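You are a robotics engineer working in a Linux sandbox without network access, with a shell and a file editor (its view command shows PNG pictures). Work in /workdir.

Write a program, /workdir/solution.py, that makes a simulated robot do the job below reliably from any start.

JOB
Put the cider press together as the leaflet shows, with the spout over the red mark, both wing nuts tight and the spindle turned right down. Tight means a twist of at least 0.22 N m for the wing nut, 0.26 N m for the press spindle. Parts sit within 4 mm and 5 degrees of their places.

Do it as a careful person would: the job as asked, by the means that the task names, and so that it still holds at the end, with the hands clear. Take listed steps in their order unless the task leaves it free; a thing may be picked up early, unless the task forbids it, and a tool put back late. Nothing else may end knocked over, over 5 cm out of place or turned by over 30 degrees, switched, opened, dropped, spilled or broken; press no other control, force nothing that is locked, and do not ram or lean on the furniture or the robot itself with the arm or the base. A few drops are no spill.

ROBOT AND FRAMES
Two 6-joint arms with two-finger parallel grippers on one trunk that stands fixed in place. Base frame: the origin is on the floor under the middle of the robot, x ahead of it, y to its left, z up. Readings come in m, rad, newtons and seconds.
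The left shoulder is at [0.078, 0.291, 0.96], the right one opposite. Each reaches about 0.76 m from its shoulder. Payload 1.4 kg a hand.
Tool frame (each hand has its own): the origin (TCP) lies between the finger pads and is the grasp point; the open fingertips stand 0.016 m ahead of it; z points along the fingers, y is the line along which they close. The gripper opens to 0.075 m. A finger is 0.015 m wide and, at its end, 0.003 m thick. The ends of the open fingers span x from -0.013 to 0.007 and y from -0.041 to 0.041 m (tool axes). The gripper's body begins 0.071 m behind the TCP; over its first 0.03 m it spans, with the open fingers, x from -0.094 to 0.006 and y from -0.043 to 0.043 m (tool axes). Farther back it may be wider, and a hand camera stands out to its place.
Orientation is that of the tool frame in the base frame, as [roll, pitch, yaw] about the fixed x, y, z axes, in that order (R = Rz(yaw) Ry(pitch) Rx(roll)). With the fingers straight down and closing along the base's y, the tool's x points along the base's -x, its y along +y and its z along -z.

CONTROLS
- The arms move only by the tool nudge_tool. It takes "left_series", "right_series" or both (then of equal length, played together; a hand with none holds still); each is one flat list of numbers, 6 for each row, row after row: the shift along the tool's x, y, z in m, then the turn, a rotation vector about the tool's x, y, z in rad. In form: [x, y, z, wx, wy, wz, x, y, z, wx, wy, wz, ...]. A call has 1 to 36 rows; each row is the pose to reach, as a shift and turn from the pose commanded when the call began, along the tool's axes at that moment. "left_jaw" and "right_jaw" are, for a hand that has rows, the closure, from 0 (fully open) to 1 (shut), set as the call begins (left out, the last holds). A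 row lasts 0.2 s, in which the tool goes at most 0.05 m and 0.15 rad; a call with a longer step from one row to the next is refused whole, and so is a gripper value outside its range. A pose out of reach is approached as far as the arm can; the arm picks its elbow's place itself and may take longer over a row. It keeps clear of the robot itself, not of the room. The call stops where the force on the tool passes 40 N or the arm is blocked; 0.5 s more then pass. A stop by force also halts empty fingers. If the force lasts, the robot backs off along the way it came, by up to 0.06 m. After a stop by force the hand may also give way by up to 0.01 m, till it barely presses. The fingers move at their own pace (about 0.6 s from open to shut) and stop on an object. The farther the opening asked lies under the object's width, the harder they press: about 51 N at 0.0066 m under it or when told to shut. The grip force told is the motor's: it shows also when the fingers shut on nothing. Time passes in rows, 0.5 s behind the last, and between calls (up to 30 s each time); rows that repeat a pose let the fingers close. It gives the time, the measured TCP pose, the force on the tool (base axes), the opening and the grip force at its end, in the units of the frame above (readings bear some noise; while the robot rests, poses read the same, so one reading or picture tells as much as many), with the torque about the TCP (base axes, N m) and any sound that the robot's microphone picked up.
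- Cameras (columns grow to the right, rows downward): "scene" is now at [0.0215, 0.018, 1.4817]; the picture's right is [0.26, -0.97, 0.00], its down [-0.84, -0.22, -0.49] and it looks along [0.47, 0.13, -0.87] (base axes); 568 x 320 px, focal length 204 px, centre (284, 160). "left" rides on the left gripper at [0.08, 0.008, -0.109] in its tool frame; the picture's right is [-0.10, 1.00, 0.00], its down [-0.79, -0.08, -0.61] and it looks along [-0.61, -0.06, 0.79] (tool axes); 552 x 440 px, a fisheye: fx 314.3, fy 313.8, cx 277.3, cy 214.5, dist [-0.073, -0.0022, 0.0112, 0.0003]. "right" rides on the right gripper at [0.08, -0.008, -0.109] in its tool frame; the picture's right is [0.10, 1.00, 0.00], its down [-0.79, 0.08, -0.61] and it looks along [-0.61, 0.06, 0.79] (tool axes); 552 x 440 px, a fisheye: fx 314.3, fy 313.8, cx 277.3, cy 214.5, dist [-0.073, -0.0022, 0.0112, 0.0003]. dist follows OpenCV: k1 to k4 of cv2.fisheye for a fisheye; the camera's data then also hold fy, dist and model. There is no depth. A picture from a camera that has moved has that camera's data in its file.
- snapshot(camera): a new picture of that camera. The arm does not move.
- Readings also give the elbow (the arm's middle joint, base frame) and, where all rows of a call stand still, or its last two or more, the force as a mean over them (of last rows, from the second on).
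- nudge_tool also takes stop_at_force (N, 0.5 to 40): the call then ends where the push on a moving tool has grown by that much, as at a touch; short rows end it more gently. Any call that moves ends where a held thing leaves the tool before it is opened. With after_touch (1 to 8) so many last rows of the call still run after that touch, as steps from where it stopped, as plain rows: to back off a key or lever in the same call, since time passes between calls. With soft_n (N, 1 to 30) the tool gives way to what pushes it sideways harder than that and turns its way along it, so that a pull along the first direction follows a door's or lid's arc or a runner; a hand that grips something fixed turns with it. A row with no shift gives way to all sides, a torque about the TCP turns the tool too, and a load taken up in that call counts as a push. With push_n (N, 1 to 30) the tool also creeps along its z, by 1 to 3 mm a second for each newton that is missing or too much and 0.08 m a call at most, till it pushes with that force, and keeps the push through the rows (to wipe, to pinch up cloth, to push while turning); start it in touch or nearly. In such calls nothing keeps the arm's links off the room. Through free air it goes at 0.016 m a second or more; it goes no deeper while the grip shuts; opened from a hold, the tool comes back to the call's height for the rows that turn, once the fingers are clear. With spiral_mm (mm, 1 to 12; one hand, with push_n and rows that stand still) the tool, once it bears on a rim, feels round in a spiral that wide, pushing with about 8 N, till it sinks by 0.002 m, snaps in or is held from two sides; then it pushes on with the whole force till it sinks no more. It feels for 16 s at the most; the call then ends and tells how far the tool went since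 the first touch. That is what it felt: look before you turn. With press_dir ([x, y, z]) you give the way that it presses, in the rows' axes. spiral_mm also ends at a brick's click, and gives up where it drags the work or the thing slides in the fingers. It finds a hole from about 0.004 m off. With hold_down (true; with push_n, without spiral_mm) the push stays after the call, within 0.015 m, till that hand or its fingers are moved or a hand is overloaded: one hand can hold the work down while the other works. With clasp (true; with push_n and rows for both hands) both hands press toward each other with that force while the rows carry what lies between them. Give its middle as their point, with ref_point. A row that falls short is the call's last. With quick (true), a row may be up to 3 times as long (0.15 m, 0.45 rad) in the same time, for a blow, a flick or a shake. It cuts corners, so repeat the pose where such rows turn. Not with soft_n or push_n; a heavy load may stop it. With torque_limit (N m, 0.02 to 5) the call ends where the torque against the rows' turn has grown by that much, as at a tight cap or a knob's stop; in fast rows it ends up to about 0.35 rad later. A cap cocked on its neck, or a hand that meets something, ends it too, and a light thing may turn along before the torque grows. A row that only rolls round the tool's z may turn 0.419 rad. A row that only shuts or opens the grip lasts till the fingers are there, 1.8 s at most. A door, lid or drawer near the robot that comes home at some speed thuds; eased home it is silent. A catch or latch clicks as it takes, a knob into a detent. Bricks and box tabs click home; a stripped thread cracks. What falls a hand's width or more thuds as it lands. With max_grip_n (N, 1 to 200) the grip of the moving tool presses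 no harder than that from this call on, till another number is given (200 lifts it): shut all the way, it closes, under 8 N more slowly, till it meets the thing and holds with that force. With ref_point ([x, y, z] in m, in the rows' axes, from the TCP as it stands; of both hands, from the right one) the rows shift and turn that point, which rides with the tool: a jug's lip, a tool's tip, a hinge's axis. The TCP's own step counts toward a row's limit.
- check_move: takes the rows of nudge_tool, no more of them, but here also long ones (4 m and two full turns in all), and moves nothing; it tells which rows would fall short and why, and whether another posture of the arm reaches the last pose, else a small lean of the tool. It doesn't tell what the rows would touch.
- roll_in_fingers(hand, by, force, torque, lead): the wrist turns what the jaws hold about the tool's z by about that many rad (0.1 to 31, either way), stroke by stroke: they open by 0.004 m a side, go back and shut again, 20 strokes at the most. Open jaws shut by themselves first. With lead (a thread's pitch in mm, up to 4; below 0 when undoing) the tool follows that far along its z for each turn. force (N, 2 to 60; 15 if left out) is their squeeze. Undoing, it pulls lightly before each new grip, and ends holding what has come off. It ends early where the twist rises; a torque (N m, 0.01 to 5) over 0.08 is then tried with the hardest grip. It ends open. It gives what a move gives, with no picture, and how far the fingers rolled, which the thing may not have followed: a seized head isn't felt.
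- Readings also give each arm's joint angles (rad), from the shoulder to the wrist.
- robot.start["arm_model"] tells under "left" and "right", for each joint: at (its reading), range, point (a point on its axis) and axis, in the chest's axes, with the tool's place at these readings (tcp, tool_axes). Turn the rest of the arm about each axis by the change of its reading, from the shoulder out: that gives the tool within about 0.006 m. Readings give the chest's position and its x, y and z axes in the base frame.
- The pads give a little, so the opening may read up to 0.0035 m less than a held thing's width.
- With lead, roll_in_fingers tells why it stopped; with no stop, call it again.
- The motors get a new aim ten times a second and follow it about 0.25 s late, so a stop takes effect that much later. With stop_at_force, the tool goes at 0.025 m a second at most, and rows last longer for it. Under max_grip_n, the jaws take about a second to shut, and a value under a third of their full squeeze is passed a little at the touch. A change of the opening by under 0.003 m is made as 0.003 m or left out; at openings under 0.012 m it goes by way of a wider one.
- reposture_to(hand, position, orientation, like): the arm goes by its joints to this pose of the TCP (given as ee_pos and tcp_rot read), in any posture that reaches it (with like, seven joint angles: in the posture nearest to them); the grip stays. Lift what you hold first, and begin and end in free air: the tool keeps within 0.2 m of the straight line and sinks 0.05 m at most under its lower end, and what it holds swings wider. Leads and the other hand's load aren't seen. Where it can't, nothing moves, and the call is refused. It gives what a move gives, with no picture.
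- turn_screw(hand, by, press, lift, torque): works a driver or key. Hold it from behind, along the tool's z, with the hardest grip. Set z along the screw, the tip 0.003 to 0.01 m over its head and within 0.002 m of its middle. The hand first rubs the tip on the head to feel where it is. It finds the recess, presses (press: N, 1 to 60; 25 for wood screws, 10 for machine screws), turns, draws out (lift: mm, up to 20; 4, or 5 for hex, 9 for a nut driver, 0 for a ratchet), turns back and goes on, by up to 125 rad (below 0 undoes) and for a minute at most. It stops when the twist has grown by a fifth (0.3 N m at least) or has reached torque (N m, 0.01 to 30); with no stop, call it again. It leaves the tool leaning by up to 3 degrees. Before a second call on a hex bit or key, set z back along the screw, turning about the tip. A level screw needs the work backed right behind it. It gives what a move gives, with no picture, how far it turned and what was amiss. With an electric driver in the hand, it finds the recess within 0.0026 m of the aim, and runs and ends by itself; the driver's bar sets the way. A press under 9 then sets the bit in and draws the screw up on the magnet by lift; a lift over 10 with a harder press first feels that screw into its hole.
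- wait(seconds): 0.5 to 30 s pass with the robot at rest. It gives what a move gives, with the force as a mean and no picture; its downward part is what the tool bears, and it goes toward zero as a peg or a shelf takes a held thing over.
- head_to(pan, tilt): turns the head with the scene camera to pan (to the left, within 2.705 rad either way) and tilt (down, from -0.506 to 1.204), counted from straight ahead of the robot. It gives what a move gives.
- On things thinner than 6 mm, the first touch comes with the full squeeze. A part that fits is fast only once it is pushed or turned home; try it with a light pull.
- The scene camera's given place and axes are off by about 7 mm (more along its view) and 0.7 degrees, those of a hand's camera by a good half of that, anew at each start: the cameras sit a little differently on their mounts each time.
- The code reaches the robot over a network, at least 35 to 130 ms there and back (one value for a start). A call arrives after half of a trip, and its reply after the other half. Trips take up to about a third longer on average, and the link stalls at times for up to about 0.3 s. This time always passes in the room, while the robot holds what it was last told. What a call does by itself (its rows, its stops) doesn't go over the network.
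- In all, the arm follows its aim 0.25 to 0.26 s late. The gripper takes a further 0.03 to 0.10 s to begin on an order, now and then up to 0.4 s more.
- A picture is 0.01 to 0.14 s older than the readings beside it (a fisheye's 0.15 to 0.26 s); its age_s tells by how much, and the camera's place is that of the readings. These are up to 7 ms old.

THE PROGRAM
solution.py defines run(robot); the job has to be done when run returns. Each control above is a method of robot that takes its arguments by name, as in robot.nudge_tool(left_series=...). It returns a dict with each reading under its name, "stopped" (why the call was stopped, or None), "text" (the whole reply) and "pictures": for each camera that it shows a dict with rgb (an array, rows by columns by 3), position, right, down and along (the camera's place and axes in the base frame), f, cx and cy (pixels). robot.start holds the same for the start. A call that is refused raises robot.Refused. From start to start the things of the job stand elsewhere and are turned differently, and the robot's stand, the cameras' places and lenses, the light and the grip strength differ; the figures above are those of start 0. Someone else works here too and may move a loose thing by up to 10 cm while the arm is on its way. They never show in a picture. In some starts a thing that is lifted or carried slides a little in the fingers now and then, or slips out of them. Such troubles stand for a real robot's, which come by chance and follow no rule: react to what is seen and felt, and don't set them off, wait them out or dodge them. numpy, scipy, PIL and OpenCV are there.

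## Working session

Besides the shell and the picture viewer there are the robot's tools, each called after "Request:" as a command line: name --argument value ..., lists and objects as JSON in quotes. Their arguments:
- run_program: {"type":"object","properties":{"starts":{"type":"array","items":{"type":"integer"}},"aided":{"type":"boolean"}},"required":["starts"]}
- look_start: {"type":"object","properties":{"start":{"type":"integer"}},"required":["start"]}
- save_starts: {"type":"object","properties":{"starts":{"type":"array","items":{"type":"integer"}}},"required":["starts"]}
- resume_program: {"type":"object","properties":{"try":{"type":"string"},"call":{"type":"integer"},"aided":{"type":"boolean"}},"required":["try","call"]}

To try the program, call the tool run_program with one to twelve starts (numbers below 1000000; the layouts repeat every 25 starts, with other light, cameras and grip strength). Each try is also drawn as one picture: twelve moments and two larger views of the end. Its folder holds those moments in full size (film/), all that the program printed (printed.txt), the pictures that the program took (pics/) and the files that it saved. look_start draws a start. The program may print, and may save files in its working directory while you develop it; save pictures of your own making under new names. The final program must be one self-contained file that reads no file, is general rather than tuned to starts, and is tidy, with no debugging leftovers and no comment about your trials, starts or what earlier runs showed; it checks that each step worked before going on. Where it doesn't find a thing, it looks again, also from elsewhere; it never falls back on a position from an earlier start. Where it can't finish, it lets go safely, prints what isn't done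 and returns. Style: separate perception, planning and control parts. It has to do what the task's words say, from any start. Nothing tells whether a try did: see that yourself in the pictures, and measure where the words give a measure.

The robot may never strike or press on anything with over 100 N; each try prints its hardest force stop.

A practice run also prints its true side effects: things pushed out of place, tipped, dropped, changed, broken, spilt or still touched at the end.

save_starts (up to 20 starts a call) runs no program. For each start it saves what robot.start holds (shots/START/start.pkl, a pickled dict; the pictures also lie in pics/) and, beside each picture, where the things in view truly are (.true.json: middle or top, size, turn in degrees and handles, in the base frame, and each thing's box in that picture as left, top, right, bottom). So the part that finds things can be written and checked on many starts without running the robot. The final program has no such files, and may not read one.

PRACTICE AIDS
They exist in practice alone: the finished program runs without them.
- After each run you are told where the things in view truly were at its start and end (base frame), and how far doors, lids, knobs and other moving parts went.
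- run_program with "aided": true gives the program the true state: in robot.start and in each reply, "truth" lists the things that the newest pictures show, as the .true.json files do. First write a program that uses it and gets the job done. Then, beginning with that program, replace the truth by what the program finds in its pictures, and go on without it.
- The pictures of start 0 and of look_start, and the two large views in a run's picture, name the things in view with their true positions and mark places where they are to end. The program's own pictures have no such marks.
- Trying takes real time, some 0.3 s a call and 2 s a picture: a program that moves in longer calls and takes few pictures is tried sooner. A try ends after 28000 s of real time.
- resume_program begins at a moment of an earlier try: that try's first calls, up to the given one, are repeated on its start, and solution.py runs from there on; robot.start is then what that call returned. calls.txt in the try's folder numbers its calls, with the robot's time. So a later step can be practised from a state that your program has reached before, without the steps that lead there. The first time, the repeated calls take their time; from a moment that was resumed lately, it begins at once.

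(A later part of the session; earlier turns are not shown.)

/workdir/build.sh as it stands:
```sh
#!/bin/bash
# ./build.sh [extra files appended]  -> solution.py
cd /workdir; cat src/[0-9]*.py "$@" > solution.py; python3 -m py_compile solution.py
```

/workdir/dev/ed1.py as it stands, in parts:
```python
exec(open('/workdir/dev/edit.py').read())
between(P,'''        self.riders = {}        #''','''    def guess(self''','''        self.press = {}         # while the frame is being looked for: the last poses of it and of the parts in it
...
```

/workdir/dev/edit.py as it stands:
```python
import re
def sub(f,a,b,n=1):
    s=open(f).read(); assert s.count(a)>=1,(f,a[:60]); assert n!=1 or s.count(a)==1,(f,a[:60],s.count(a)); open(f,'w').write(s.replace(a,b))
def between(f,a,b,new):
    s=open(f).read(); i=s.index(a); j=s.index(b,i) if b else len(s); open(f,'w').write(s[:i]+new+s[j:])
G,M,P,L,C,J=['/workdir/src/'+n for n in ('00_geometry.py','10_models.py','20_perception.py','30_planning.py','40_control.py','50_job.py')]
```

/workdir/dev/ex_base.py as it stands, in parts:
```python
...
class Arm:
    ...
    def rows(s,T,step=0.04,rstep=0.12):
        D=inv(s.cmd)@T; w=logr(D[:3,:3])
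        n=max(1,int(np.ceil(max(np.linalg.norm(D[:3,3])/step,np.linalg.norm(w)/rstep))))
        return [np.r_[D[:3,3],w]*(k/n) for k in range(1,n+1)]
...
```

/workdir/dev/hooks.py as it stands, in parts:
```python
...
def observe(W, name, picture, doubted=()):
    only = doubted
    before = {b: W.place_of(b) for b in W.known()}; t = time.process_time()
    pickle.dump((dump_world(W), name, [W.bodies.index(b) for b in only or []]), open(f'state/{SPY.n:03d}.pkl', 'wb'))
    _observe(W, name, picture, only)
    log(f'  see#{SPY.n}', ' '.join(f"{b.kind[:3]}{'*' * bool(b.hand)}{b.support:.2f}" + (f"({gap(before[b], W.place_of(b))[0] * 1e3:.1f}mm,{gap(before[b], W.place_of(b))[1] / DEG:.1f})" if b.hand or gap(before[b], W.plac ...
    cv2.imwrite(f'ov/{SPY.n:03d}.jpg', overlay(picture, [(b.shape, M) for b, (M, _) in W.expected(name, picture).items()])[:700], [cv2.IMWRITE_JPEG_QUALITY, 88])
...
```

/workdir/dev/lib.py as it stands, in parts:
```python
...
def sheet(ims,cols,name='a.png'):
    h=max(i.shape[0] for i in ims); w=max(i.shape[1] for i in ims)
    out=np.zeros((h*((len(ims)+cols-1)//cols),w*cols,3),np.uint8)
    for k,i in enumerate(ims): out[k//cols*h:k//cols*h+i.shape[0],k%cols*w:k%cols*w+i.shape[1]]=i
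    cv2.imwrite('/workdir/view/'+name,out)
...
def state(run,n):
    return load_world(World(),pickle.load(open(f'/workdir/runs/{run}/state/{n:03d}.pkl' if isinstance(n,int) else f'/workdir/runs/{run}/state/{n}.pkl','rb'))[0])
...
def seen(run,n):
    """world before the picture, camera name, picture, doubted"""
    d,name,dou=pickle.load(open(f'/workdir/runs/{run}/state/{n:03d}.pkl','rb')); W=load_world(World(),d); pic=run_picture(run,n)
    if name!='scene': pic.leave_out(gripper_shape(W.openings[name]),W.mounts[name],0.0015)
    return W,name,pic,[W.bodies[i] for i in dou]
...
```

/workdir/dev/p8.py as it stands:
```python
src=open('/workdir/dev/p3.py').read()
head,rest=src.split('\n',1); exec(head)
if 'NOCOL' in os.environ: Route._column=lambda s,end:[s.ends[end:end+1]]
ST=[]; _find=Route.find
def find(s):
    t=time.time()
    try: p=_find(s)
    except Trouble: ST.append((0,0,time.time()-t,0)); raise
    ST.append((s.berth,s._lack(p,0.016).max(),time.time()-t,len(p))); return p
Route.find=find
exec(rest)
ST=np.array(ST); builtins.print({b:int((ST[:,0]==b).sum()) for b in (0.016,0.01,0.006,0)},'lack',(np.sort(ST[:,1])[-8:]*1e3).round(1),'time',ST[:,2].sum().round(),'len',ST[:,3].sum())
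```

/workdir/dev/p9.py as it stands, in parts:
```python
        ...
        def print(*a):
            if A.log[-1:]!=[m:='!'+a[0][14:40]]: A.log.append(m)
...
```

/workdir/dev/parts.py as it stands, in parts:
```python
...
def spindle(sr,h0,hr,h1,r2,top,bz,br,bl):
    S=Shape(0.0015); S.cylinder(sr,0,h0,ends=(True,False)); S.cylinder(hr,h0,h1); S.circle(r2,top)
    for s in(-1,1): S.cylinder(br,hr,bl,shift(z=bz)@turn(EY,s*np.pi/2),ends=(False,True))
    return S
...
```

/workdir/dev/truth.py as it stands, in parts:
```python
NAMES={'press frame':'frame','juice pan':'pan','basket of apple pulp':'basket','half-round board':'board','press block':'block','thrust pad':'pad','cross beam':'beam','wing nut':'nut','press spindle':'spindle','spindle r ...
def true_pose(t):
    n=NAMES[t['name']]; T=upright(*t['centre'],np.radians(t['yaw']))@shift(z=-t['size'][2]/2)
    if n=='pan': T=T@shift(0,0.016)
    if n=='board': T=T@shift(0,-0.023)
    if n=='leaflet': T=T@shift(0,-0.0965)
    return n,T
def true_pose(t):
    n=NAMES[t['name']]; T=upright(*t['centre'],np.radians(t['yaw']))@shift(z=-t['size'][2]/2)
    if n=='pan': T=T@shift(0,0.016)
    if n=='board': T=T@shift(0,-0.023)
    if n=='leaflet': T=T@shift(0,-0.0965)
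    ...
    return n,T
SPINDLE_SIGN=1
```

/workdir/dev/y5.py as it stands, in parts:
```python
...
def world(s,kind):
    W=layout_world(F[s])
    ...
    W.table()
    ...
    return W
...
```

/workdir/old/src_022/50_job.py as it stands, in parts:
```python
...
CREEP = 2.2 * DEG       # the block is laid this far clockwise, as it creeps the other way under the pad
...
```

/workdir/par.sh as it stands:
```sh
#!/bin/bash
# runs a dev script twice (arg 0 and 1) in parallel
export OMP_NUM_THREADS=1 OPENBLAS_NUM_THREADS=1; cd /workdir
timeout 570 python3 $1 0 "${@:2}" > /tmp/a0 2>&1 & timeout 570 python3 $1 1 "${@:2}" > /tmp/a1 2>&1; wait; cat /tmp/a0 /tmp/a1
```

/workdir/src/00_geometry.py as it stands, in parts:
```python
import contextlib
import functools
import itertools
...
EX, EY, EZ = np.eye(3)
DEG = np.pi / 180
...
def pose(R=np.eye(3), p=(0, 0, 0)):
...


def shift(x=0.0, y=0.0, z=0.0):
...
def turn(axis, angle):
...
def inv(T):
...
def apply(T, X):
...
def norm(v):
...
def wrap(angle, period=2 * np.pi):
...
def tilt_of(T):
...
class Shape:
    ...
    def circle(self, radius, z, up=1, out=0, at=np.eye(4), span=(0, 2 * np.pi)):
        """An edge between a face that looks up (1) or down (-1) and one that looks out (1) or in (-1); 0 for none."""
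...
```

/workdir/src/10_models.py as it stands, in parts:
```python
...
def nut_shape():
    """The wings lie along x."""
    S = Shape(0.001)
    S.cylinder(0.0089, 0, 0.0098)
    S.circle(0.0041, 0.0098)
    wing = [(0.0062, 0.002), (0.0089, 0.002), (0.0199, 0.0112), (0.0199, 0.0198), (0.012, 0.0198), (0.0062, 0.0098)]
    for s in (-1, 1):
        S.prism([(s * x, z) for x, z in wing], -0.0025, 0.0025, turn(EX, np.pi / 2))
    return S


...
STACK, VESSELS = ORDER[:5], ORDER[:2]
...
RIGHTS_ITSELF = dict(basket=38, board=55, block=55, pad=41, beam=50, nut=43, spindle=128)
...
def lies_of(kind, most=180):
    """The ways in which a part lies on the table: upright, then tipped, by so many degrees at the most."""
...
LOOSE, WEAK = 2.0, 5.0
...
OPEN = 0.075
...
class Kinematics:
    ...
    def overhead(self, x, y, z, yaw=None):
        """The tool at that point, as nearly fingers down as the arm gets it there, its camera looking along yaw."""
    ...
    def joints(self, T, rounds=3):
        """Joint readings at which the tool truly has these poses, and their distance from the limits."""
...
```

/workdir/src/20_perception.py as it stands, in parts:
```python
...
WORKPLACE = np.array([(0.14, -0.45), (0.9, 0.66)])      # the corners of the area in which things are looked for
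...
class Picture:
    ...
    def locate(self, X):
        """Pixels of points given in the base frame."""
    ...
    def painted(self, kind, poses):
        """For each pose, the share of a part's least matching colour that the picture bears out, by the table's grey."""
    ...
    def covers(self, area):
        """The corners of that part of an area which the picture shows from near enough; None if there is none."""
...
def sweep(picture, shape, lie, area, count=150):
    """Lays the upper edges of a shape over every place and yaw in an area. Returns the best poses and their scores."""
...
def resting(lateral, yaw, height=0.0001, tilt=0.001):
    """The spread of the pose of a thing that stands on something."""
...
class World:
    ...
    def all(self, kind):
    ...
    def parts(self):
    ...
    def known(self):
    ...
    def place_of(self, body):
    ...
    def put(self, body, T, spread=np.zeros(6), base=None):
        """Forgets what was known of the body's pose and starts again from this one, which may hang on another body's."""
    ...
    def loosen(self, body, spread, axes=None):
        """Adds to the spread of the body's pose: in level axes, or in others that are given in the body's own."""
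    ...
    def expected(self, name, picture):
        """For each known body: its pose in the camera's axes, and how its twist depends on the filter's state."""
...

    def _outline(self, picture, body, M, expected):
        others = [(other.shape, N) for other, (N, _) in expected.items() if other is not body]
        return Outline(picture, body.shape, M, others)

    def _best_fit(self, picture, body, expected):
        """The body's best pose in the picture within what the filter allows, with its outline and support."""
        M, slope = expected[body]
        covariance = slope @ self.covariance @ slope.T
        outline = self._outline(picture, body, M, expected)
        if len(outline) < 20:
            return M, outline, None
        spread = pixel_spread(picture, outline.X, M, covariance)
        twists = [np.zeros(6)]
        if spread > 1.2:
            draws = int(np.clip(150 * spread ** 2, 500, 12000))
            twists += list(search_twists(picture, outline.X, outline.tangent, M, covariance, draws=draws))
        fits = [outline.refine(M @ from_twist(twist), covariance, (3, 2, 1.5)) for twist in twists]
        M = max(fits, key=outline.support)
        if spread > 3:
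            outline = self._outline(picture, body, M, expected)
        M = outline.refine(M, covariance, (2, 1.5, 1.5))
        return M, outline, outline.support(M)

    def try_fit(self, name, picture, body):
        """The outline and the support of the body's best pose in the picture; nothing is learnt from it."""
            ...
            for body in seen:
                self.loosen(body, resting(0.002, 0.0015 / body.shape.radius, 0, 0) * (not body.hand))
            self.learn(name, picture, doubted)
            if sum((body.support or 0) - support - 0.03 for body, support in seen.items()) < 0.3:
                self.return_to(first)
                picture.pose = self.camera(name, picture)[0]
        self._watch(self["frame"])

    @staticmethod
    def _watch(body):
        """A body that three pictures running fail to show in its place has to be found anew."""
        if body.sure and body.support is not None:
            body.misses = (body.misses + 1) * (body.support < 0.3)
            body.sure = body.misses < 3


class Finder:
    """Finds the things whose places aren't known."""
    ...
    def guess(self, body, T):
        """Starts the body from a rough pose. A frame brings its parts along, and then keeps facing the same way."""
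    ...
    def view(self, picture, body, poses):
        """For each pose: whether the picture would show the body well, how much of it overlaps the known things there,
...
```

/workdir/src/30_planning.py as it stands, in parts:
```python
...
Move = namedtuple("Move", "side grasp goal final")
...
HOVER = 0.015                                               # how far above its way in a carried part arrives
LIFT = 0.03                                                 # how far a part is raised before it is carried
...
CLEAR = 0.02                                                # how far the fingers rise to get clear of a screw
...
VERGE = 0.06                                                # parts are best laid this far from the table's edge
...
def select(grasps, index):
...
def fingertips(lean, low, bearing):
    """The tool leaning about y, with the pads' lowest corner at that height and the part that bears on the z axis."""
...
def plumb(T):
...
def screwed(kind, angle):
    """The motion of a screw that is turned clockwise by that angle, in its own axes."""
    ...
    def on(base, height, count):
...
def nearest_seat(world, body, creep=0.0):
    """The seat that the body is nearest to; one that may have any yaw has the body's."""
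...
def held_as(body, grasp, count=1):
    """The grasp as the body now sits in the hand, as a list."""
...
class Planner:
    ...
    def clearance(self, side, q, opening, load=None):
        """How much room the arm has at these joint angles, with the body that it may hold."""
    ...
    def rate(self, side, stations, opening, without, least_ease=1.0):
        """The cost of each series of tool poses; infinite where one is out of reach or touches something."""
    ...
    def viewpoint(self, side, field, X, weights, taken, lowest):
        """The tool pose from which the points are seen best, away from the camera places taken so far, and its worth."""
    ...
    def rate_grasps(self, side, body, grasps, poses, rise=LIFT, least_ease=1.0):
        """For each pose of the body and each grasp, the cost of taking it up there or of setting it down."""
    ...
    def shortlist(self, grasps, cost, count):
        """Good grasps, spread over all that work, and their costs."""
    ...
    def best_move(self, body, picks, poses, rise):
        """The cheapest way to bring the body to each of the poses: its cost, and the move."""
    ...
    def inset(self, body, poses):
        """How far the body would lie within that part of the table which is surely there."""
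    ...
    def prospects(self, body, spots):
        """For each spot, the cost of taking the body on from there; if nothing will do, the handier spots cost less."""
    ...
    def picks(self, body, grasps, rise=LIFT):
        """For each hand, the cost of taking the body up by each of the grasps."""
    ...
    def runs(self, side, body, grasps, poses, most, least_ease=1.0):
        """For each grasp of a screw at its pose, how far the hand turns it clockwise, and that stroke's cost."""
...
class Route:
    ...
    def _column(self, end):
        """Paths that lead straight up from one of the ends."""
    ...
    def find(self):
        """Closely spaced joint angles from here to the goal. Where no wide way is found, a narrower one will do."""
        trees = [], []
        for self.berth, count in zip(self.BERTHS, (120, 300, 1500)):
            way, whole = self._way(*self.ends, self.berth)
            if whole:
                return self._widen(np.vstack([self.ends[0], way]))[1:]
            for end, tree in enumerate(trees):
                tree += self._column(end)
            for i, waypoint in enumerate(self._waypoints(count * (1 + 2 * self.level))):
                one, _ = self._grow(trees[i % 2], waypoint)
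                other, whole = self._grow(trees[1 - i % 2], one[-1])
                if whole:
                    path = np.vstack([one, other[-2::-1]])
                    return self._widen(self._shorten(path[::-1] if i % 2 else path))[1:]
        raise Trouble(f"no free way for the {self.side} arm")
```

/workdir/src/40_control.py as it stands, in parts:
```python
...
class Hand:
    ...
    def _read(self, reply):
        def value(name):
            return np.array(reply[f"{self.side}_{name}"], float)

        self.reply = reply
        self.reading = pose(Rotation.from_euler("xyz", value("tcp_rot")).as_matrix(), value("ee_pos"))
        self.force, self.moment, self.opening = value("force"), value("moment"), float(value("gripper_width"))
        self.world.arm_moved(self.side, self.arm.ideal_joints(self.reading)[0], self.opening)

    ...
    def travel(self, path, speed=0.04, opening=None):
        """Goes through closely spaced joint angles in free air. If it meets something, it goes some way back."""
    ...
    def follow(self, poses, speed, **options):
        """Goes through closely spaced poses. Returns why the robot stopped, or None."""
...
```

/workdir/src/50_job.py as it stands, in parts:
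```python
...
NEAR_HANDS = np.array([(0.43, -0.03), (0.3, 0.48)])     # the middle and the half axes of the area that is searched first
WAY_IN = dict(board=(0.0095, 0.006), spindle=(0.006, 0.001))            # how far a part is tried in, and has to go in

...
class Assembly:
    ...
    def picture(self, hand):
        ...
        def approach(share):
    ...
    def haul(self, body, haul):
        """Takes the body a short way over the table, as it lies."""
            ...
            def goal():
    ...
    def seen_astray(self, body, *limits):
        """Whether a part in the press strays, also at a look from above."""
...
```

```bash
cd /workdir && cat > dev/w7.py <<'E'
exec(open('/workdir/dev/lib.py').read())
run='036_start221'
def crops(T,ns):
    ims=[]
    for n in ns:
        W,name,pic,dou=seen(run,n); b=W.all('nut')[1]; b.pose=None; W.observe(name,pic)
        F=Finder(W); good=F.view(pic,b,T[None]); paint=pic.painted('nut',T[None])
        area=pic.covers(WORKPLACE)
        poses,scores=map(np.concatenate,zip(*(sweep(pic,b.shape,lie,area) for lie in lies_of('nut'))))
        o=np.argsort(-scores); d=norm(apply(poses[o],b.shape.middle)[:,0]-apply(T,b.shape.middle)); k=np.flatnonzero((d<0.006)&(abs(tilt_of(poses[o])-tilt_of(T))<0.2))
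        F.guess(b,T); ol,s=W.try_fit(name,pic,b)
        print(n,'good',good[0],'paint',paint,'support',round(s,2),len(ol),'rank',k[:1],scores[o][k[:1]],scores[o][:1])
        u,v=pic.locate(apply(T,b.shape.middle)).astype(int); im=np.pad(pic.rgb[:,:,::-1],((60,60),(60,60),(0,0)))[max(v,0)+30:max(v,0)+90,max(u,0)+30:max(u,0)+90]
        if im.size: ims.append(cv2.resize(im,None,fx=3,fy=3,interpolation=cv2.INTER_CUBIC))
    return ims
ims=crops(state(run,'survey670').all('nut')[1].pose,[642,644,646,648,650,666,668,670])+crops(state(run,'survey725').all('nut')[1].pose,[717,719,721,723])
sheet(ims,6)
E
python3 dev/w7.py
```

```text
642 good [ True] paint [1.] support 0.43 216 rank [] [] [0.905]
644 good [ True] paint [1.] support 0.46 231 rank [] [] [0.889]
646 good [False] paint [0.4] support 0.0 6 rank [] [] [0.816]
648 good [ True] paint [1.] support 0.36 230 rank [] [] [0.901]
650 good [ True] paint [1.] support 0.37 228 rank [] [] [0.886]
666 good [ True] paint [1.] support 0.5 192 rank [13] [0.787] [0.892]
668 good [ True] paint [1.] support 0.42 190 rank [1] [0.711] [0.717]
670 good [ True] paint [1.] support 0.54 232 rank [] [] [0.832]
717 good [ True] paint [1.] support 0.46 215 rank [] [] [0.855]
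719 good [ True] paint [1.] support 0.5 214 rank [] [] [0.825]
721 good [ True] paint [1.] support 0.49 226 rank [] [] [0.928]
723 good [ True] paint [1.] support 0.51 222 rank [] [] [0.935]
```

View /workdir/view/a.png

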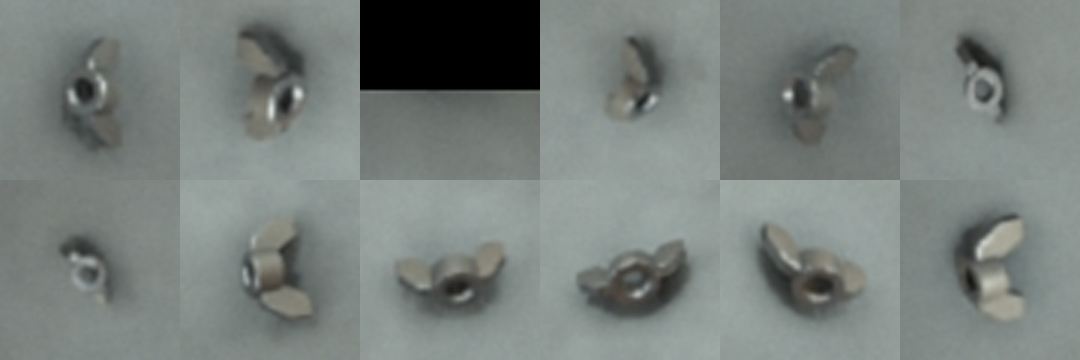

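```bash
cd /workdir && python3 - <<'E'
exec(open('/workdir/dev/edit.py').read())
sub(M,'''    S.circle(0.0041, 0.0098)
''','''    S.circle(0.0041, 0.0098)
    S.circle(0.0041, 0, -1)
''')
E
sed -i 's/sweep(pic,b.shape,lie,area)/sweep(pic,b.shape,lie,area,1500)/' dev/w7.py; python3 dev/w7.py
```

```text
642 good [ True] paint [1.] support 0.46 240 rank [240] [0.494] [0.906]
644 good [ True] paint [1.] support 0.49 255 rank [] [] [0.897]
646 good [False] paint [0.4] support 0.0 6 rank [] [] [0.82]
648 good [ True] paint [1.] support 0.36 238 rank [] [] [0.903]
650 good [ True] paint [1.] support 0.34 257 rank [] [] [0.891]
666 good [ True] paint [1.] support 0.49 217 rank [17] [0.763] [0.875]
668 good [ True] paint [1.] support 0.42 218 rank [2] [0.681] [0.693]
670 good [ True] paint [1.] support 0.51 257 rank [] [] [0.838]
717 good [ True] paint [1.] support 0.43 241 rank [] [] [0.862]
719 good [ True] paint [1.] support 0.46 240 rank [] [] [0.825]
721 good [ True] paint [1.] support 0.46 253 rank [] [] [0.929]
723 good [ True] paint [1.] support 0.5 248 rank [] [] [0.933]
```

```bash
cd /workdir && ./build.sh && python3 - <<'E'
import ast,re,collections
s=open('/workdir/solution.py').read(); t=ast.parse(s)
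words=collections.Counter(re.findall(r'[A-Za-z_]\w*',re.sub(r'""".*?"""|#.*?\n','',s,flags=re.S)))
for n in ast.walk(t):
    if isinstance(n,(ast.FunctionDef,ast.ClassDef)) and words[n.name]<2 and not n.name.startswith('__'): print('unused def',n.name)
loads={n.attr for n in ast.walk(t) if isinstance(n,ast.Attribute) and isinstance(n.ctx,ast.Load)}
print('attrs',{n.attr for n in ast.walk(t) if isinstance(n,ast.Attribute) and isinstance(n.ctx,ast.Store)}-loads)
for f in [t]+[n for n in ast.walk(t) if isinstance(n,ast.FunctionDef)]:
    st={n.id for n in ast.walk(f) if isinstance(n,ast.Name) and isinstance(n.ctx,ast.Store)}|({a.arg for a in f.args.args} if f is not t else set())
    ld={n.id for n in ast.walk(f) if isinstance(n,ast.Name) and isinstance(n.ctx,ast.Load)}
    d=st-ld-{'_'}-loads*1 if False else st-ld-{'_'}-(loads if f is t else set())
    if d: print(getattr(f,'name','module'),d)
L=s.split('\n'); print(collections.Counter(len(l)//5*5 for l in L if len(l)>120), len(L))
E
python3 -m pyflakes solution.py; python3 -m pycodestyle --version
```

```text
attrs {'force', 'moment'}
_outline {'self'}
find {'tree'}
survey {'worth'}
pinch {'self'}
bring {'self'}
rank {'slope'}
Counter({120: 32, 125: 13, 130: 5, 140: 1}) 2442
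python3.13: No module named pyflakes
python3.13: No module named pycodestyle
```

```bash
cd /workdir && for f in src/*.py; do awk -v f=${f:4:2} 'length>120{sub(/^ +/,""); print f":"NR": "$0}' $f; done
```

```text
10:188: return np.array([shift(*-apply(T, shape.middle)[:2], -min(apply(T, shape.samples[:, 0])[:, 2].min(), 0)) @ T for T in turns])
10:231: + [((x, y, 0.007), EZ, 0.014, LOOSE) for x, y in ((-0.012, 0.007), (0.012, 0.007), (-0.012, 0.036), (0.012, 0.036))],
10:255: PAD_CORNERS = np.array([(-0.0314, 0, -0.018), (-0.0139, 0, 0.008), (-0.0052, 0, 0.016), (0.0053, 0, 0.016), (0.0053, 0, -0.018)])
10:274: root = [(-0.07, 0, -0.065), (0.006, 0, -0.065), (0.004, 0.023, -0.04), (0.004, 0.029, -0.065), (-0.07, 0.027, -0.065)]
10:282: """Balls that fill the shut hand: x, y, z in the tool's axes, radius, and the share of the opening that adds to y."""
20:86: """For each pose, the share of a part's least matching colour that the picture bears out, by the table's grey."""
20:104: """How clearly, from 0 to 255, the picture shows a level edge at that height: a map for each of eight directions."""
20:112: strength = self.strength(pixels, along[..., ::-1] * np.float32([-1, 1]) / (cv2.magnitude(*cv2.split(along))[..., None] + 1e-9))
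20:135: self.telltale = near if len(near) > 24 else None        # the samples on the shape's telltale, if that is in view
20:284: KINDS = ("frame", "leaflet", "pan", "basket", "beam", "rest", "board", "board", "block", "spindle", "pad", "nut", "nut",
20:329: """Forgets what was known of the body's pose and starts again from this one, which may hang on another body's."""
20:358: self.loosen(body, [distance, 0.1 * distance, distance, cocking, angle, cocking], inv(body.pose) @ shift(z=0.008))
20:373: self.loosen(body, resting(lateral, 0.5 * lateral / body.shape.radius + 0.005 * (body.kind == "block"), 0, 0))
20:476: """Starts the body anew from whichever of the poses the picture bears out best; the first has the benefit of doubt."""
20:513: """Learns from a picture. If it fits badly, and clearly better when less is taken for known, that fit is kept."""
20:571: distance = np.minimum(distance, other.shape.distance(local) + 0.02 * ((body.kind, other.kind) == ("spindle", "rest")))
20:582: poses = (poses[np.argsort(-scores)[:1500], None] @ turn(EZ, np.arange(turns) * 2 * np.pi / turns)).reshape(-1, 4, 4)
30:11: GOOD = 3.0                                                  # a move that costs less is taken without a search for relays
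30:82: (turn(EZ, yaw + flip) @ fingertips(lean, low, bearing), width, width + 0.016, abs(wrap(yaw, np.pi / 2)) - 20 * width)
30:194: room = self.clearance(side, np.tile(self.world.joints[side], (8, 1)), np.linspace(self.world.openings[side], opening, 8))
30:230: cost[left] = 1 / np.clip(free, 0.1, 5) + 0.03 / margin + 0.4 * (np.pi - tilt_of(tools[:, 0])) ** 2 + 3 * blind
30:256: """The tool pose from which the points are seen best, away from the camera places taken so far, and its worth."""
30:300: """Poses in which the body would lie clear of everything; first those that are far from it and from the verge."""
30:308: order = np.argsort(-free - 0.4 * np.minimum(self.inset(body, poses), VERGE) + self.rng.uniform(0, 0.015, len(free)))
30:313: lies = np.vstack([lies_of(body.kind, share * RIGHTS_ITSELF[body.kind])[1:] for share in (0, 0.55, 0.8, 1, np.inf)])
30:326: onward = {side: self.shortlist(few, self.rate_grasps(side, body, few, goals, entry + HOVER).min(0) + few.cost, 60)
30:338: return {side: self.rate_grasps(side, body, grasps, body.pose[None], rise)[0] + grasps.cost for side in self.world.arms}
30:341: """The next move of the body: straight to a seat, or to a spot from which it gets there. None if there is none."""
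30:351: first, moves = self.best_move(body, {side: self.shortlist(grasps, cost, 60) for side, cost in here.items()}, spots, LIFT)
30:366: least, side, index = min((cost.min(), side, cost.argmin()) for side, cost in self.picks(body, grasps, 0.003).items())
30:367: return Move(side, select(grasps, index), nearest_seat(self.world, body, CREEP), True) if least < np.inf else None
30:425: x, y, yaw = self.rng.uniform([-0.15, -0.15, -1.2], [0.05, 0.15, 1.2], (count, 3)).T[..., None] * np.r_[0, 0:1:9j, 1]
30:443: ends = np.array([haul.way[-1] for haul in hauls]) @ body.level_axes @ turn(EZ, later) @ inv(body.level_axes)
30:444: onward = self.prospects(body, ends.reshape(-1, 4, 4) @ body.pose).reshape(len(later), -1) + 9 * np.sqrt(abs(later))
30:456: cost = self.rate(side, np.stack([tools, shift(z=CLEAR) @ tools], 1), grasps.opening[left], [body], least_ease)
30:518: q = q + scale * (self.rng.normal(0, [0.25, 0.25, 0.25, 0.3, 0.25, 0.3], (count, 6)) - [0, 0.2, 0.1, 0, 0, 0])
30:549: trials = path + bend[:, None] * self.rng.normal(0, np.linspace(0, 0.006, 30), (6, 1, 30)).T / self.arm.LEVERS
40:71: rows.append(between(aims[i - 1], aims[i], min(1, (at - progress[i - 1]) / (progress[i] - progress[i - 1] + 1e-12))))
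50:5: NEAR_HANDS = np.array([(0.43, -0.03), (0.3, 0.48)])     # the middle and the half axes of the area that is searched first
50:62: witnesses = [other for other in self.world.known() if other is body or (body.kind == "frame" and other.fitted)]
50:82: hand.travel(np.linspace(hand.joints, hand.arm.joints(hand.arm.overhead(x, y, max(z, 1.04)))[0], 20), opening=OPEN)
50:111: + [np.full(len(body.shape.marks), aim / len(body.shape.marks)) for body, aim in aims.items()])
50:112: worth, side, T = max(self.planner.viewpoint(side, self.hands[side].field, X, weights * (1 + 0.4 * (side == self.busy)),
50:131: if self.planner.rate(hand.side, approach(np.array([0, 0.5]))[None], grasp.opening, [body], least_ease)[0] == np.inf:
50:180: hand.follow(np.vstack([between(A, B, np.arange(1, 5) / 4) for A, B in itertools.pairwise(haul.way @ before)]), 0.01)
50:218: """Presses the screw on its thread, gives it a first turn and lets go, unless it is a nut that is off its rod."""
50:222: run = self.planner.runs(hand.side, body, held_as(body, self.grasp), plumb(self.world.place_of(body)), np.pi)[0][0]
50:226: self.world.put(body, goal() @ screwed(body.kind, turned), resting(0.0006, 0.1, 0.0015, 0.005), self.world["frame"])
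50:419: """Takes the task up again after each trouble, till it is done. A part in the press is given up at the third miss."""
50:438: """Tells whether the part is in its seat; a screw is first turned tight. If it isn't, it is carried one move on."""
50:489: astray = [body.kind for body in self.world.parts() if body.kind in STACK and self.seen_astray(body, 0.004, 5 * DEG, 0)]
```

```bash
cd /workdir && python3 - <<'E'
exec(open('/workdir/dev/edit.py').read())
F={'10':M,'20':P,'30':L,'40':C,'50':J}
new={
'10:188':'''return np.array([shift(*-apply(T, shape.middle)[:2], -min(apply(T, shape.samples[:, 0])[:, 2].min(), 0)) @ T
                 for T in turns])''',
'10:231':'''+ [((x, y, 0.007), EZ, 0.014, LOOSE) for y in (0.007, 0.036) for x in (-0.012, 0.012)],''',
'10:255':'''PAD_CORNERS = np.array([(-0.0314, 0, -0.018), (-0.0139, 0, 0.008), (-0.0052, 0, 0.016), (0.0053, 0, 0.016),
                        (0.0053, 0, -0.018)])''',
'10:274':'''root = [(-0.07, 0, -0.065), (0.006, 0, -0.065), (0.004, 0.023, -0.04), (0.004, 0.029, -0.065),
        (-0.07, 0.027, -0.065)]''',
'10:282':'''"""Balls that fill the shut hand: x, y, z in the tool's axes, radius, and the opening's share that adds to y."""''',
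'20:86':'''"""For each pose, the share of a part's least matching colour that the picture bears out."""''',
'20:104':'''"""How clearly, from 0 to 255, a level edge shows at that height: a map for each of eight directions."""''',
'20:112':'''length = cv2.magnitude(*cv2.split(along))[..., None] + 1e-9
strength = self.strength(pixels, along[..., ::-1] * np.float32([-1, 1]) / length)''',
'20:135':'''self.telltale = near if len(near) > 24 else None        # the samples on the telltale, if that is in view''',
'20:329':'''"""Starts the body's pose anew from this one, which may hang on another body's."""''',
'20:358':'''pads = inv(body.pose) @ shift(z=0.008)
self.loosen(body, [distance, 0.1 * distance, distance, cocking, angle, cocking], pads)''',
'20:373':'''yaw = 0.5 * lateral / body.shape.radius + 0.005 * (body.kind == "block")
self.loosen(body, resting(lateral, yaw, 0, 0))''',
'20:476':'''"""Starts the body anew from the pose that the picture bears out best; in doubt, from the first."""''',
'20:513':'''"""Learns from a picture. If it fits badly, it is tried again with less taken for known."""''',
'20:571':'''if (body.kind, other.kind) != ("spindle", "rest"):
    distance = np.minimum(distance, other.shape.distance(local))''',
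'20:582':'''headings = turn(EZ, np.arange(turns) * 2 * np.pi / turns)
poses = (poses[np.argsort(-scores)[:1500], None] @ headings).reshape(-1, 4, 4)''',
'30:11':'''GOOD = 3.0                                                  # a move that costs less is taken at once''',
'30:82':'''(turn(EZ, yaw + flip) @ fingertips(lean, low, bearing), width, width + 0.016,
 abs(wrap(yaw, np.pi / 2)) - 20 * width)''',
'30:194':'''openings = np.linspace(self.world.openings[side], opening, 8)
room = self.clearance(side, np.tile(self.world.joints[side], (len(openings), 1)), openings)''',
'30:230':'''lean = np.pi - tilt_of(tools[:, 0])
cost[left] = 1 / np.clip(free, 0.1, 5) + 0.03 / margin + 0.4 * lean ** 2 + 3 * blind''',
'30:256':'''"""The worth, side and tool pose of the best view of the points, away from the camera places taken."""''',
'30:300':'''"""Poses in which the body would lie clear of everything; first those far from things and from the verge."""''',
'30:308':'''merit = free + 0.4 * np.minimum(self.inset(body, poses), VERGE) - self.rng.uniform(0, 0.015, len(free))
order = np.argsort(-merit)''',
'30:313':'''angles = RIGHTS_ITSELF[body.kind] * np.array([0, 0.55, 0.8, 1, np.inf])
lies = np.vstack([lies_of(body.kind, angle)[1:] for angle in angles])''',
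'30:326':'''placing = {side: self.rate_grasps(side, body, few, goals, entry + HOVER).min(0) for side in self.world.arms}
onward = {side: self.shortlist(few, cost + few.cost, 60) for side, cost in placing.items()}''',
'30:327':None,
'30:338':'''return {side: self.rate_grasps(side, body, grasps, body.pose[None], rise)[0] + grasps.cost
        for side in self.world.arms}''',
'30:341':'''"""The body's next move: straight to a seat, or to a spot from which it gets there; None if there is none."""''',
'30:351':'''picks = {side: self.shortlist(grasps, cost, 60) for side, cost in here.items()}
first, moves = self.best_move(body, picks, spots, LIFT)''',
'30:366':'''picks, seat = self.picks(body, grasps, 0.003), nearest_seat(self.world, body, CREEP)
least, side, index = min((cost.min(), side, cost.argmin()) for side, cost in picks.items())''',
'30:367':'''return Move(side, select(grasps, index), seat, True) if least < np.inf else None''',
'30:425':'''shares = np.r_[0, 0:1:9j, 1]
x, y, yaw = self.rng.uniform([-0.15, -0.15, -1.2], [0.05, 0.15, 1.2], (count, 3)).T[..., None] * shares''',
'30:443':'''axes = body.level_axes
ends = np.array([haul.way[-1] for haul in hauls]) @ axes @ turn(EZ, later) @ inv(axes) @ body.pose''',
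'30:444':'''onward = self.prospects(body, ends.reshape(-1, 4, 4)).reshape(len(later), -1) + 9 * np.sqrt(abs(later))''',
'30:456':'''stations = np.stack([tools, shift(z=CLEAR) @ tools], 1)
cost = self.rate(side, stations, grasps.opening[left], [body], least_ease)''',
'30:518':'''q = q + scale * self.rng.normal([0, -0.2, -0.1, 0, 0, 0], [0.25, 0.25, 0.25, 0.3, 0.25, 0.3], (count, 6))''',
'30:549':'''pushes = self.rng.normal(0, np.linspace(0, 0.006, 30), (6, 1, 30)).T / self.arm.LEVERS
trials = path + bend[:, None] * pushes''',
'40:71':'''share = (at - progress[i - 1]) / (progress[i] - progress[i - 1] + 1e-12)
rows.append(between(aims[i - 1], aims[i], min(1, share)))''',
'50:5':'''NEAR_HANDS = np.array([(0.43, -0.03), (0.3, 0.48)])             # middle and half axes of the area searched first''',
'50:6':'''WAY_IN = dict(board=(0.0095, 0.006), spindle=(0.006, 0.001))    # how far a part is tried in, and has to go in''',
'50:62':'''witnesses = [other for other in self.world.known() if other.fitted] if body.kind == "frame" else [body]''',
'50:82':'''raised = hand.arm.joints(hand.arm.overhead(x, y, max(z, 1.04)))[0]
hand.travel(np.linspace(hand.joints, raised, 20), opening=OPEN)''',
'50:110':'''missing = sum(body.pose is None for body in unsure)
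weights = np.r_[missing * hope / hope.sum(), np.repeat(list(aims.values()), 6) / 6]''',
'50:111':'''lowest = 1.0 if first[count:] else 0.88''',
'50:112':'''_, side, T = max(self.planner.viewpoint(
    side, self.hands[side].field, X, weights * (1 + 0.4 * (side == self.busy)), taken, lowest)
    for side in sides)''',
'50:113':None,
'50:131':'''stations = approach(np.array([0, 0.5]))[None]
if self.planner.rate(hand.side, stations, grasp.opening, [body], least_ease)[0] == np.inf:''',
'50:180':'''legs = [between(A, B, np.arange(1, 5) / 4) for A, B in itertools.pairwise(haul.way @ before)]
hand.follow(np.vstack(legs), 0.01)''',
'50:218':'''"""Presses the screw on its thread, gives it a first turn and lets go, unless it is a nut off its rod."""''',
'50:222':'''axis = plumb(self.world.place_of(body))
run = self.planner.runs(hand.side, body, held_as(body, self.grasp), axis, np.pi)[0][0]''',
'50:226':'''started = goal() @ screwed(body.kind, turned)
self.world.put(body, started, resting(0.0006, 0.1, 0.0015, 0.005), self.world["frame"])''',
'50:419':'''"""Takes the task up again after each trouble. A part in the press counts as lost at the third miss."""''',
'50:438':'''"""Tells whether the part is in its seat, a screw after turning it tight. If not, carries it one move on."""''',
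'50:489':'''stack = [body for body in self.world.parts() if body.kind in STACK]
astray = [body.kind for body in stack if self.seen_astray(body, 0.004, 5 * DEG, 0)]''',
'20:284':'''KINDS = ("frame", "leaflet", "pan", "basket", "beam", "rest", "board", "board", "block", "spindle", "pad",
         "nut", "nut", "platform")''',
'20:285':None,
}
new['20:571']='''slack = 0.02 * ((body.kind, other.kind) == ("spindle", "rest"))     # the spindle may stand in the rest
distance = np.minimum(distance, other.shape.distance(local) + slack)'''
for k,f in F.items():
    Ls=open(f).read().split('\n'); out=[]
    for i,l in enumerate(Ls,1):
        key=f'{k}:{i}'
        if key not in new: out.append(l); continue
        if new[key] is None: print('dropped',l.strip()[:70]); continue
        ind=l[:len(l)-len(l.lstrip())]; out+= [ind+x for x in new[key].split('\n')]
    open(f,'w').write('\n'.join(out))
sub(C,'''        self.force, self.moment, self.opening = value("force"), value("moment"), float(value("gripper_width"))''','''        self.opening = float(value("gripper_width"))''')
sub(P,'''    def _outline(self, picture''','''    @staticmethod
    def _outline(picture''')
sub(P,'''            M, slope = expected[body]
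            own =''','''            M = expected[body][0]
            own =''')
sub(L,'tree += self._column(end)','tree.extend(self._column(end))')
sub(G,'import contextlib\n','''"""Puts the cider press together: pan, basket, boards, block, pad, beam, wing nuts and spindle.

geometry, models    poses; the shapes of the parts, of the gripper and of the arms
perception          fits the shapes to the pictures; one filter holds all poses and the faults of arms and cameras
planning            grasps, relays and hauls for parts that lie badly, screw strokes, free ways
control             the arms and the grippers
the job             the leaflet's steps, each checked, and taken up again after a trouble
"""

import contextlib
''')
E
for f in src/*.py; do awk -v f=${f:4:2} 'length>120{sub(/^ +/,""); print f":"NR": "$0}' $f; done; grep -n -A16 "def survey" src/50_job.py | tail -3; sed -n '/X = np.vstack(\[spots\]/,+9p' src/50_job.py; ./build.sh; ./par.sh dev/p8.py s 2 4 | cut -c1-250; ./par.sh dev/u6.py 036_220:11:30 036_221:11:30
```

```text
dropped "platform")
dropped for side in self.world.arms}
dropped taken, 1.0 if first[count:] else 0.88) for side in sides)
110-            X = np.vstack([spots] + [apply(body.pose, body.shape.marks) for body in aims])
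111-            missing = sum(body.pose is None for body in unsure)
112-            weights = np.r_[missing * hope / hope.sum(), np.repeat(list(aims.values()), 6) / 6]
            X = np.vstack([spots] + [apply(body.pose, body.shape.marks) for body in aims])
            missing = sum(body.pose is None for body in unsure)
            weights = np.r_[missing * hope / hope.sum(), np.repeat(list(aims.values()), 6) / 6]
                                     lowest = 1.0 if first[count:] else 0.88
            _, side, T = max(self.planner.viewpoint(
                side, self.hands[side].field, X, weights * (1 + 0.4 * (side == self.busy)), taken, lowest)
                for side in sides)
            if T is None:
                break
            hand = self.use(side)
Traceback (most recent call last):
  File "/workdir/dev/p8.py", line 2, in <module>
    head,rest=src.split('\n',1); exec(head)
                                 ~~~~^^^^^^
  File "<string>", line 1, in <module>
  File "<string>", line 2, in <module>
  File "<string>", line 3, in <module>
  File "/workdir/src/50_job.py", line 113
    lowest = 1.0 if first[count:] else 0.88
IndentationError: unexpected indent
Traceback (most recent call last):
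  File "/workdir/dev/p8.py", line 2, in <module>
    head,rest=src.split('\n',1); exec(head)
                                 ~~~~^^^^^^
  File "<string>", line 1, in <module>
  File "<string>", line 2, in <module>
  File "<string>", line 3, in <module>
  File "/workdir/src/50_job.py", line 113
    lowest = 1.0 if first[count:] else 0.88
IndentationError: unexpected indent
Traceback (most recent call last):
  File "/workdir/dev/u6.py", line 2, in <module>
    exec(open('/workdir/dev/lib.py').read())
    ~~~~^^^^^^^^^^^^^^^^^^^^^^^^^^^^^^^^^^^^
  File "<string>", line 3, in <module>
  File "/workdir/src/50_job.py", line 113
    lowest = 1.0 if first[count:] else 0.88
IndentationError: unexpected indent
Traceback (most recent call last):
  File "/workdir/dev/u6.py", line 2, in <module>
    exec(open('/workdir/dev/lib.py').read())
    ~~~~^^^^^^^^^^^^^^^^^^^^^^^^^^^^^^^^^^^^
  File "<string>", line 3, in <module>
  File "/workdir/src/50_job.py", line 113
    lowest = 1.0 if first[count:] else 0.88
IndentationError: unexpected indentSorry: IndentationError: unexpected indent (solution.py, line 2087)
```

```bash
cd /workdir && sed -i 's/^ *lowest = 1.0 if first/            lowest = 1.0 if first/' src/50_job.py && ./build.sh; ./par.sh dev/p8.py s 2 4 | cut -c1-250; ./par.sh dev/u6.py 036_220:11:30 036_221:11:30
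```

```text
2 early Hlspw14c6.0_12/13 |pan l22|early Hlspw14c1.1^10/32 |bas l38|boa r45|boa r30r38|blo l15|pad l23|bea l38|nut l22+18|nut r30+23(10s)|spi Hlspw14c1.0^12/40 Hlspw14c0.9_1/8 Hlspw14c1.0_5/34 l26+21(21s) 70s sim 1160s
rss 205
{0.016: 92, 0.01: 0, 0.006: 0, 0: 0} lack [-0.1 -0.1 -0.1 -0.1 -0.1 -0.1 -0.  -0. ] time 33.0 len 11008.0
4 pan l8|bas l38|boa l8|boa l8|blo l38|pad l38|bea l0|nut l15+13|nut l38+13|spi l30+21 34s sim 916s
rss 204
{0.016: 65, 0.01: 0, 0.006: 0, 0: 0} lack [-0.2 -0.2 -0.1 -0.1 -0.1 -0.1 -0.  -0. ] time 24.0 len 6114.0
036_start220 fLpb......... FLPB.rb.bspnn FLPB.RBbBsPNN FLPB.RBBBSPNN FLPBbRBBBSPNN FLPBBRBBBSPNN 17s pan -30 was -30
036_start221 fLpBbRb...... fLpBBRB..spn. FLPBBRB..SPn. FLPBBRB..SPn. FLPBBRBbbSPNn FLPBBRBBbSPNN FLPBBRBBBSPNN 17s pan -84 was -84
```

```bash
cd /workdir && rm -rf old/src_037; cp -r src old/src_037; ./build.sh; tail -5 solution.py
```

```text
        self.withdraw()


def run(robot):
    Assembly(robot).build()
```

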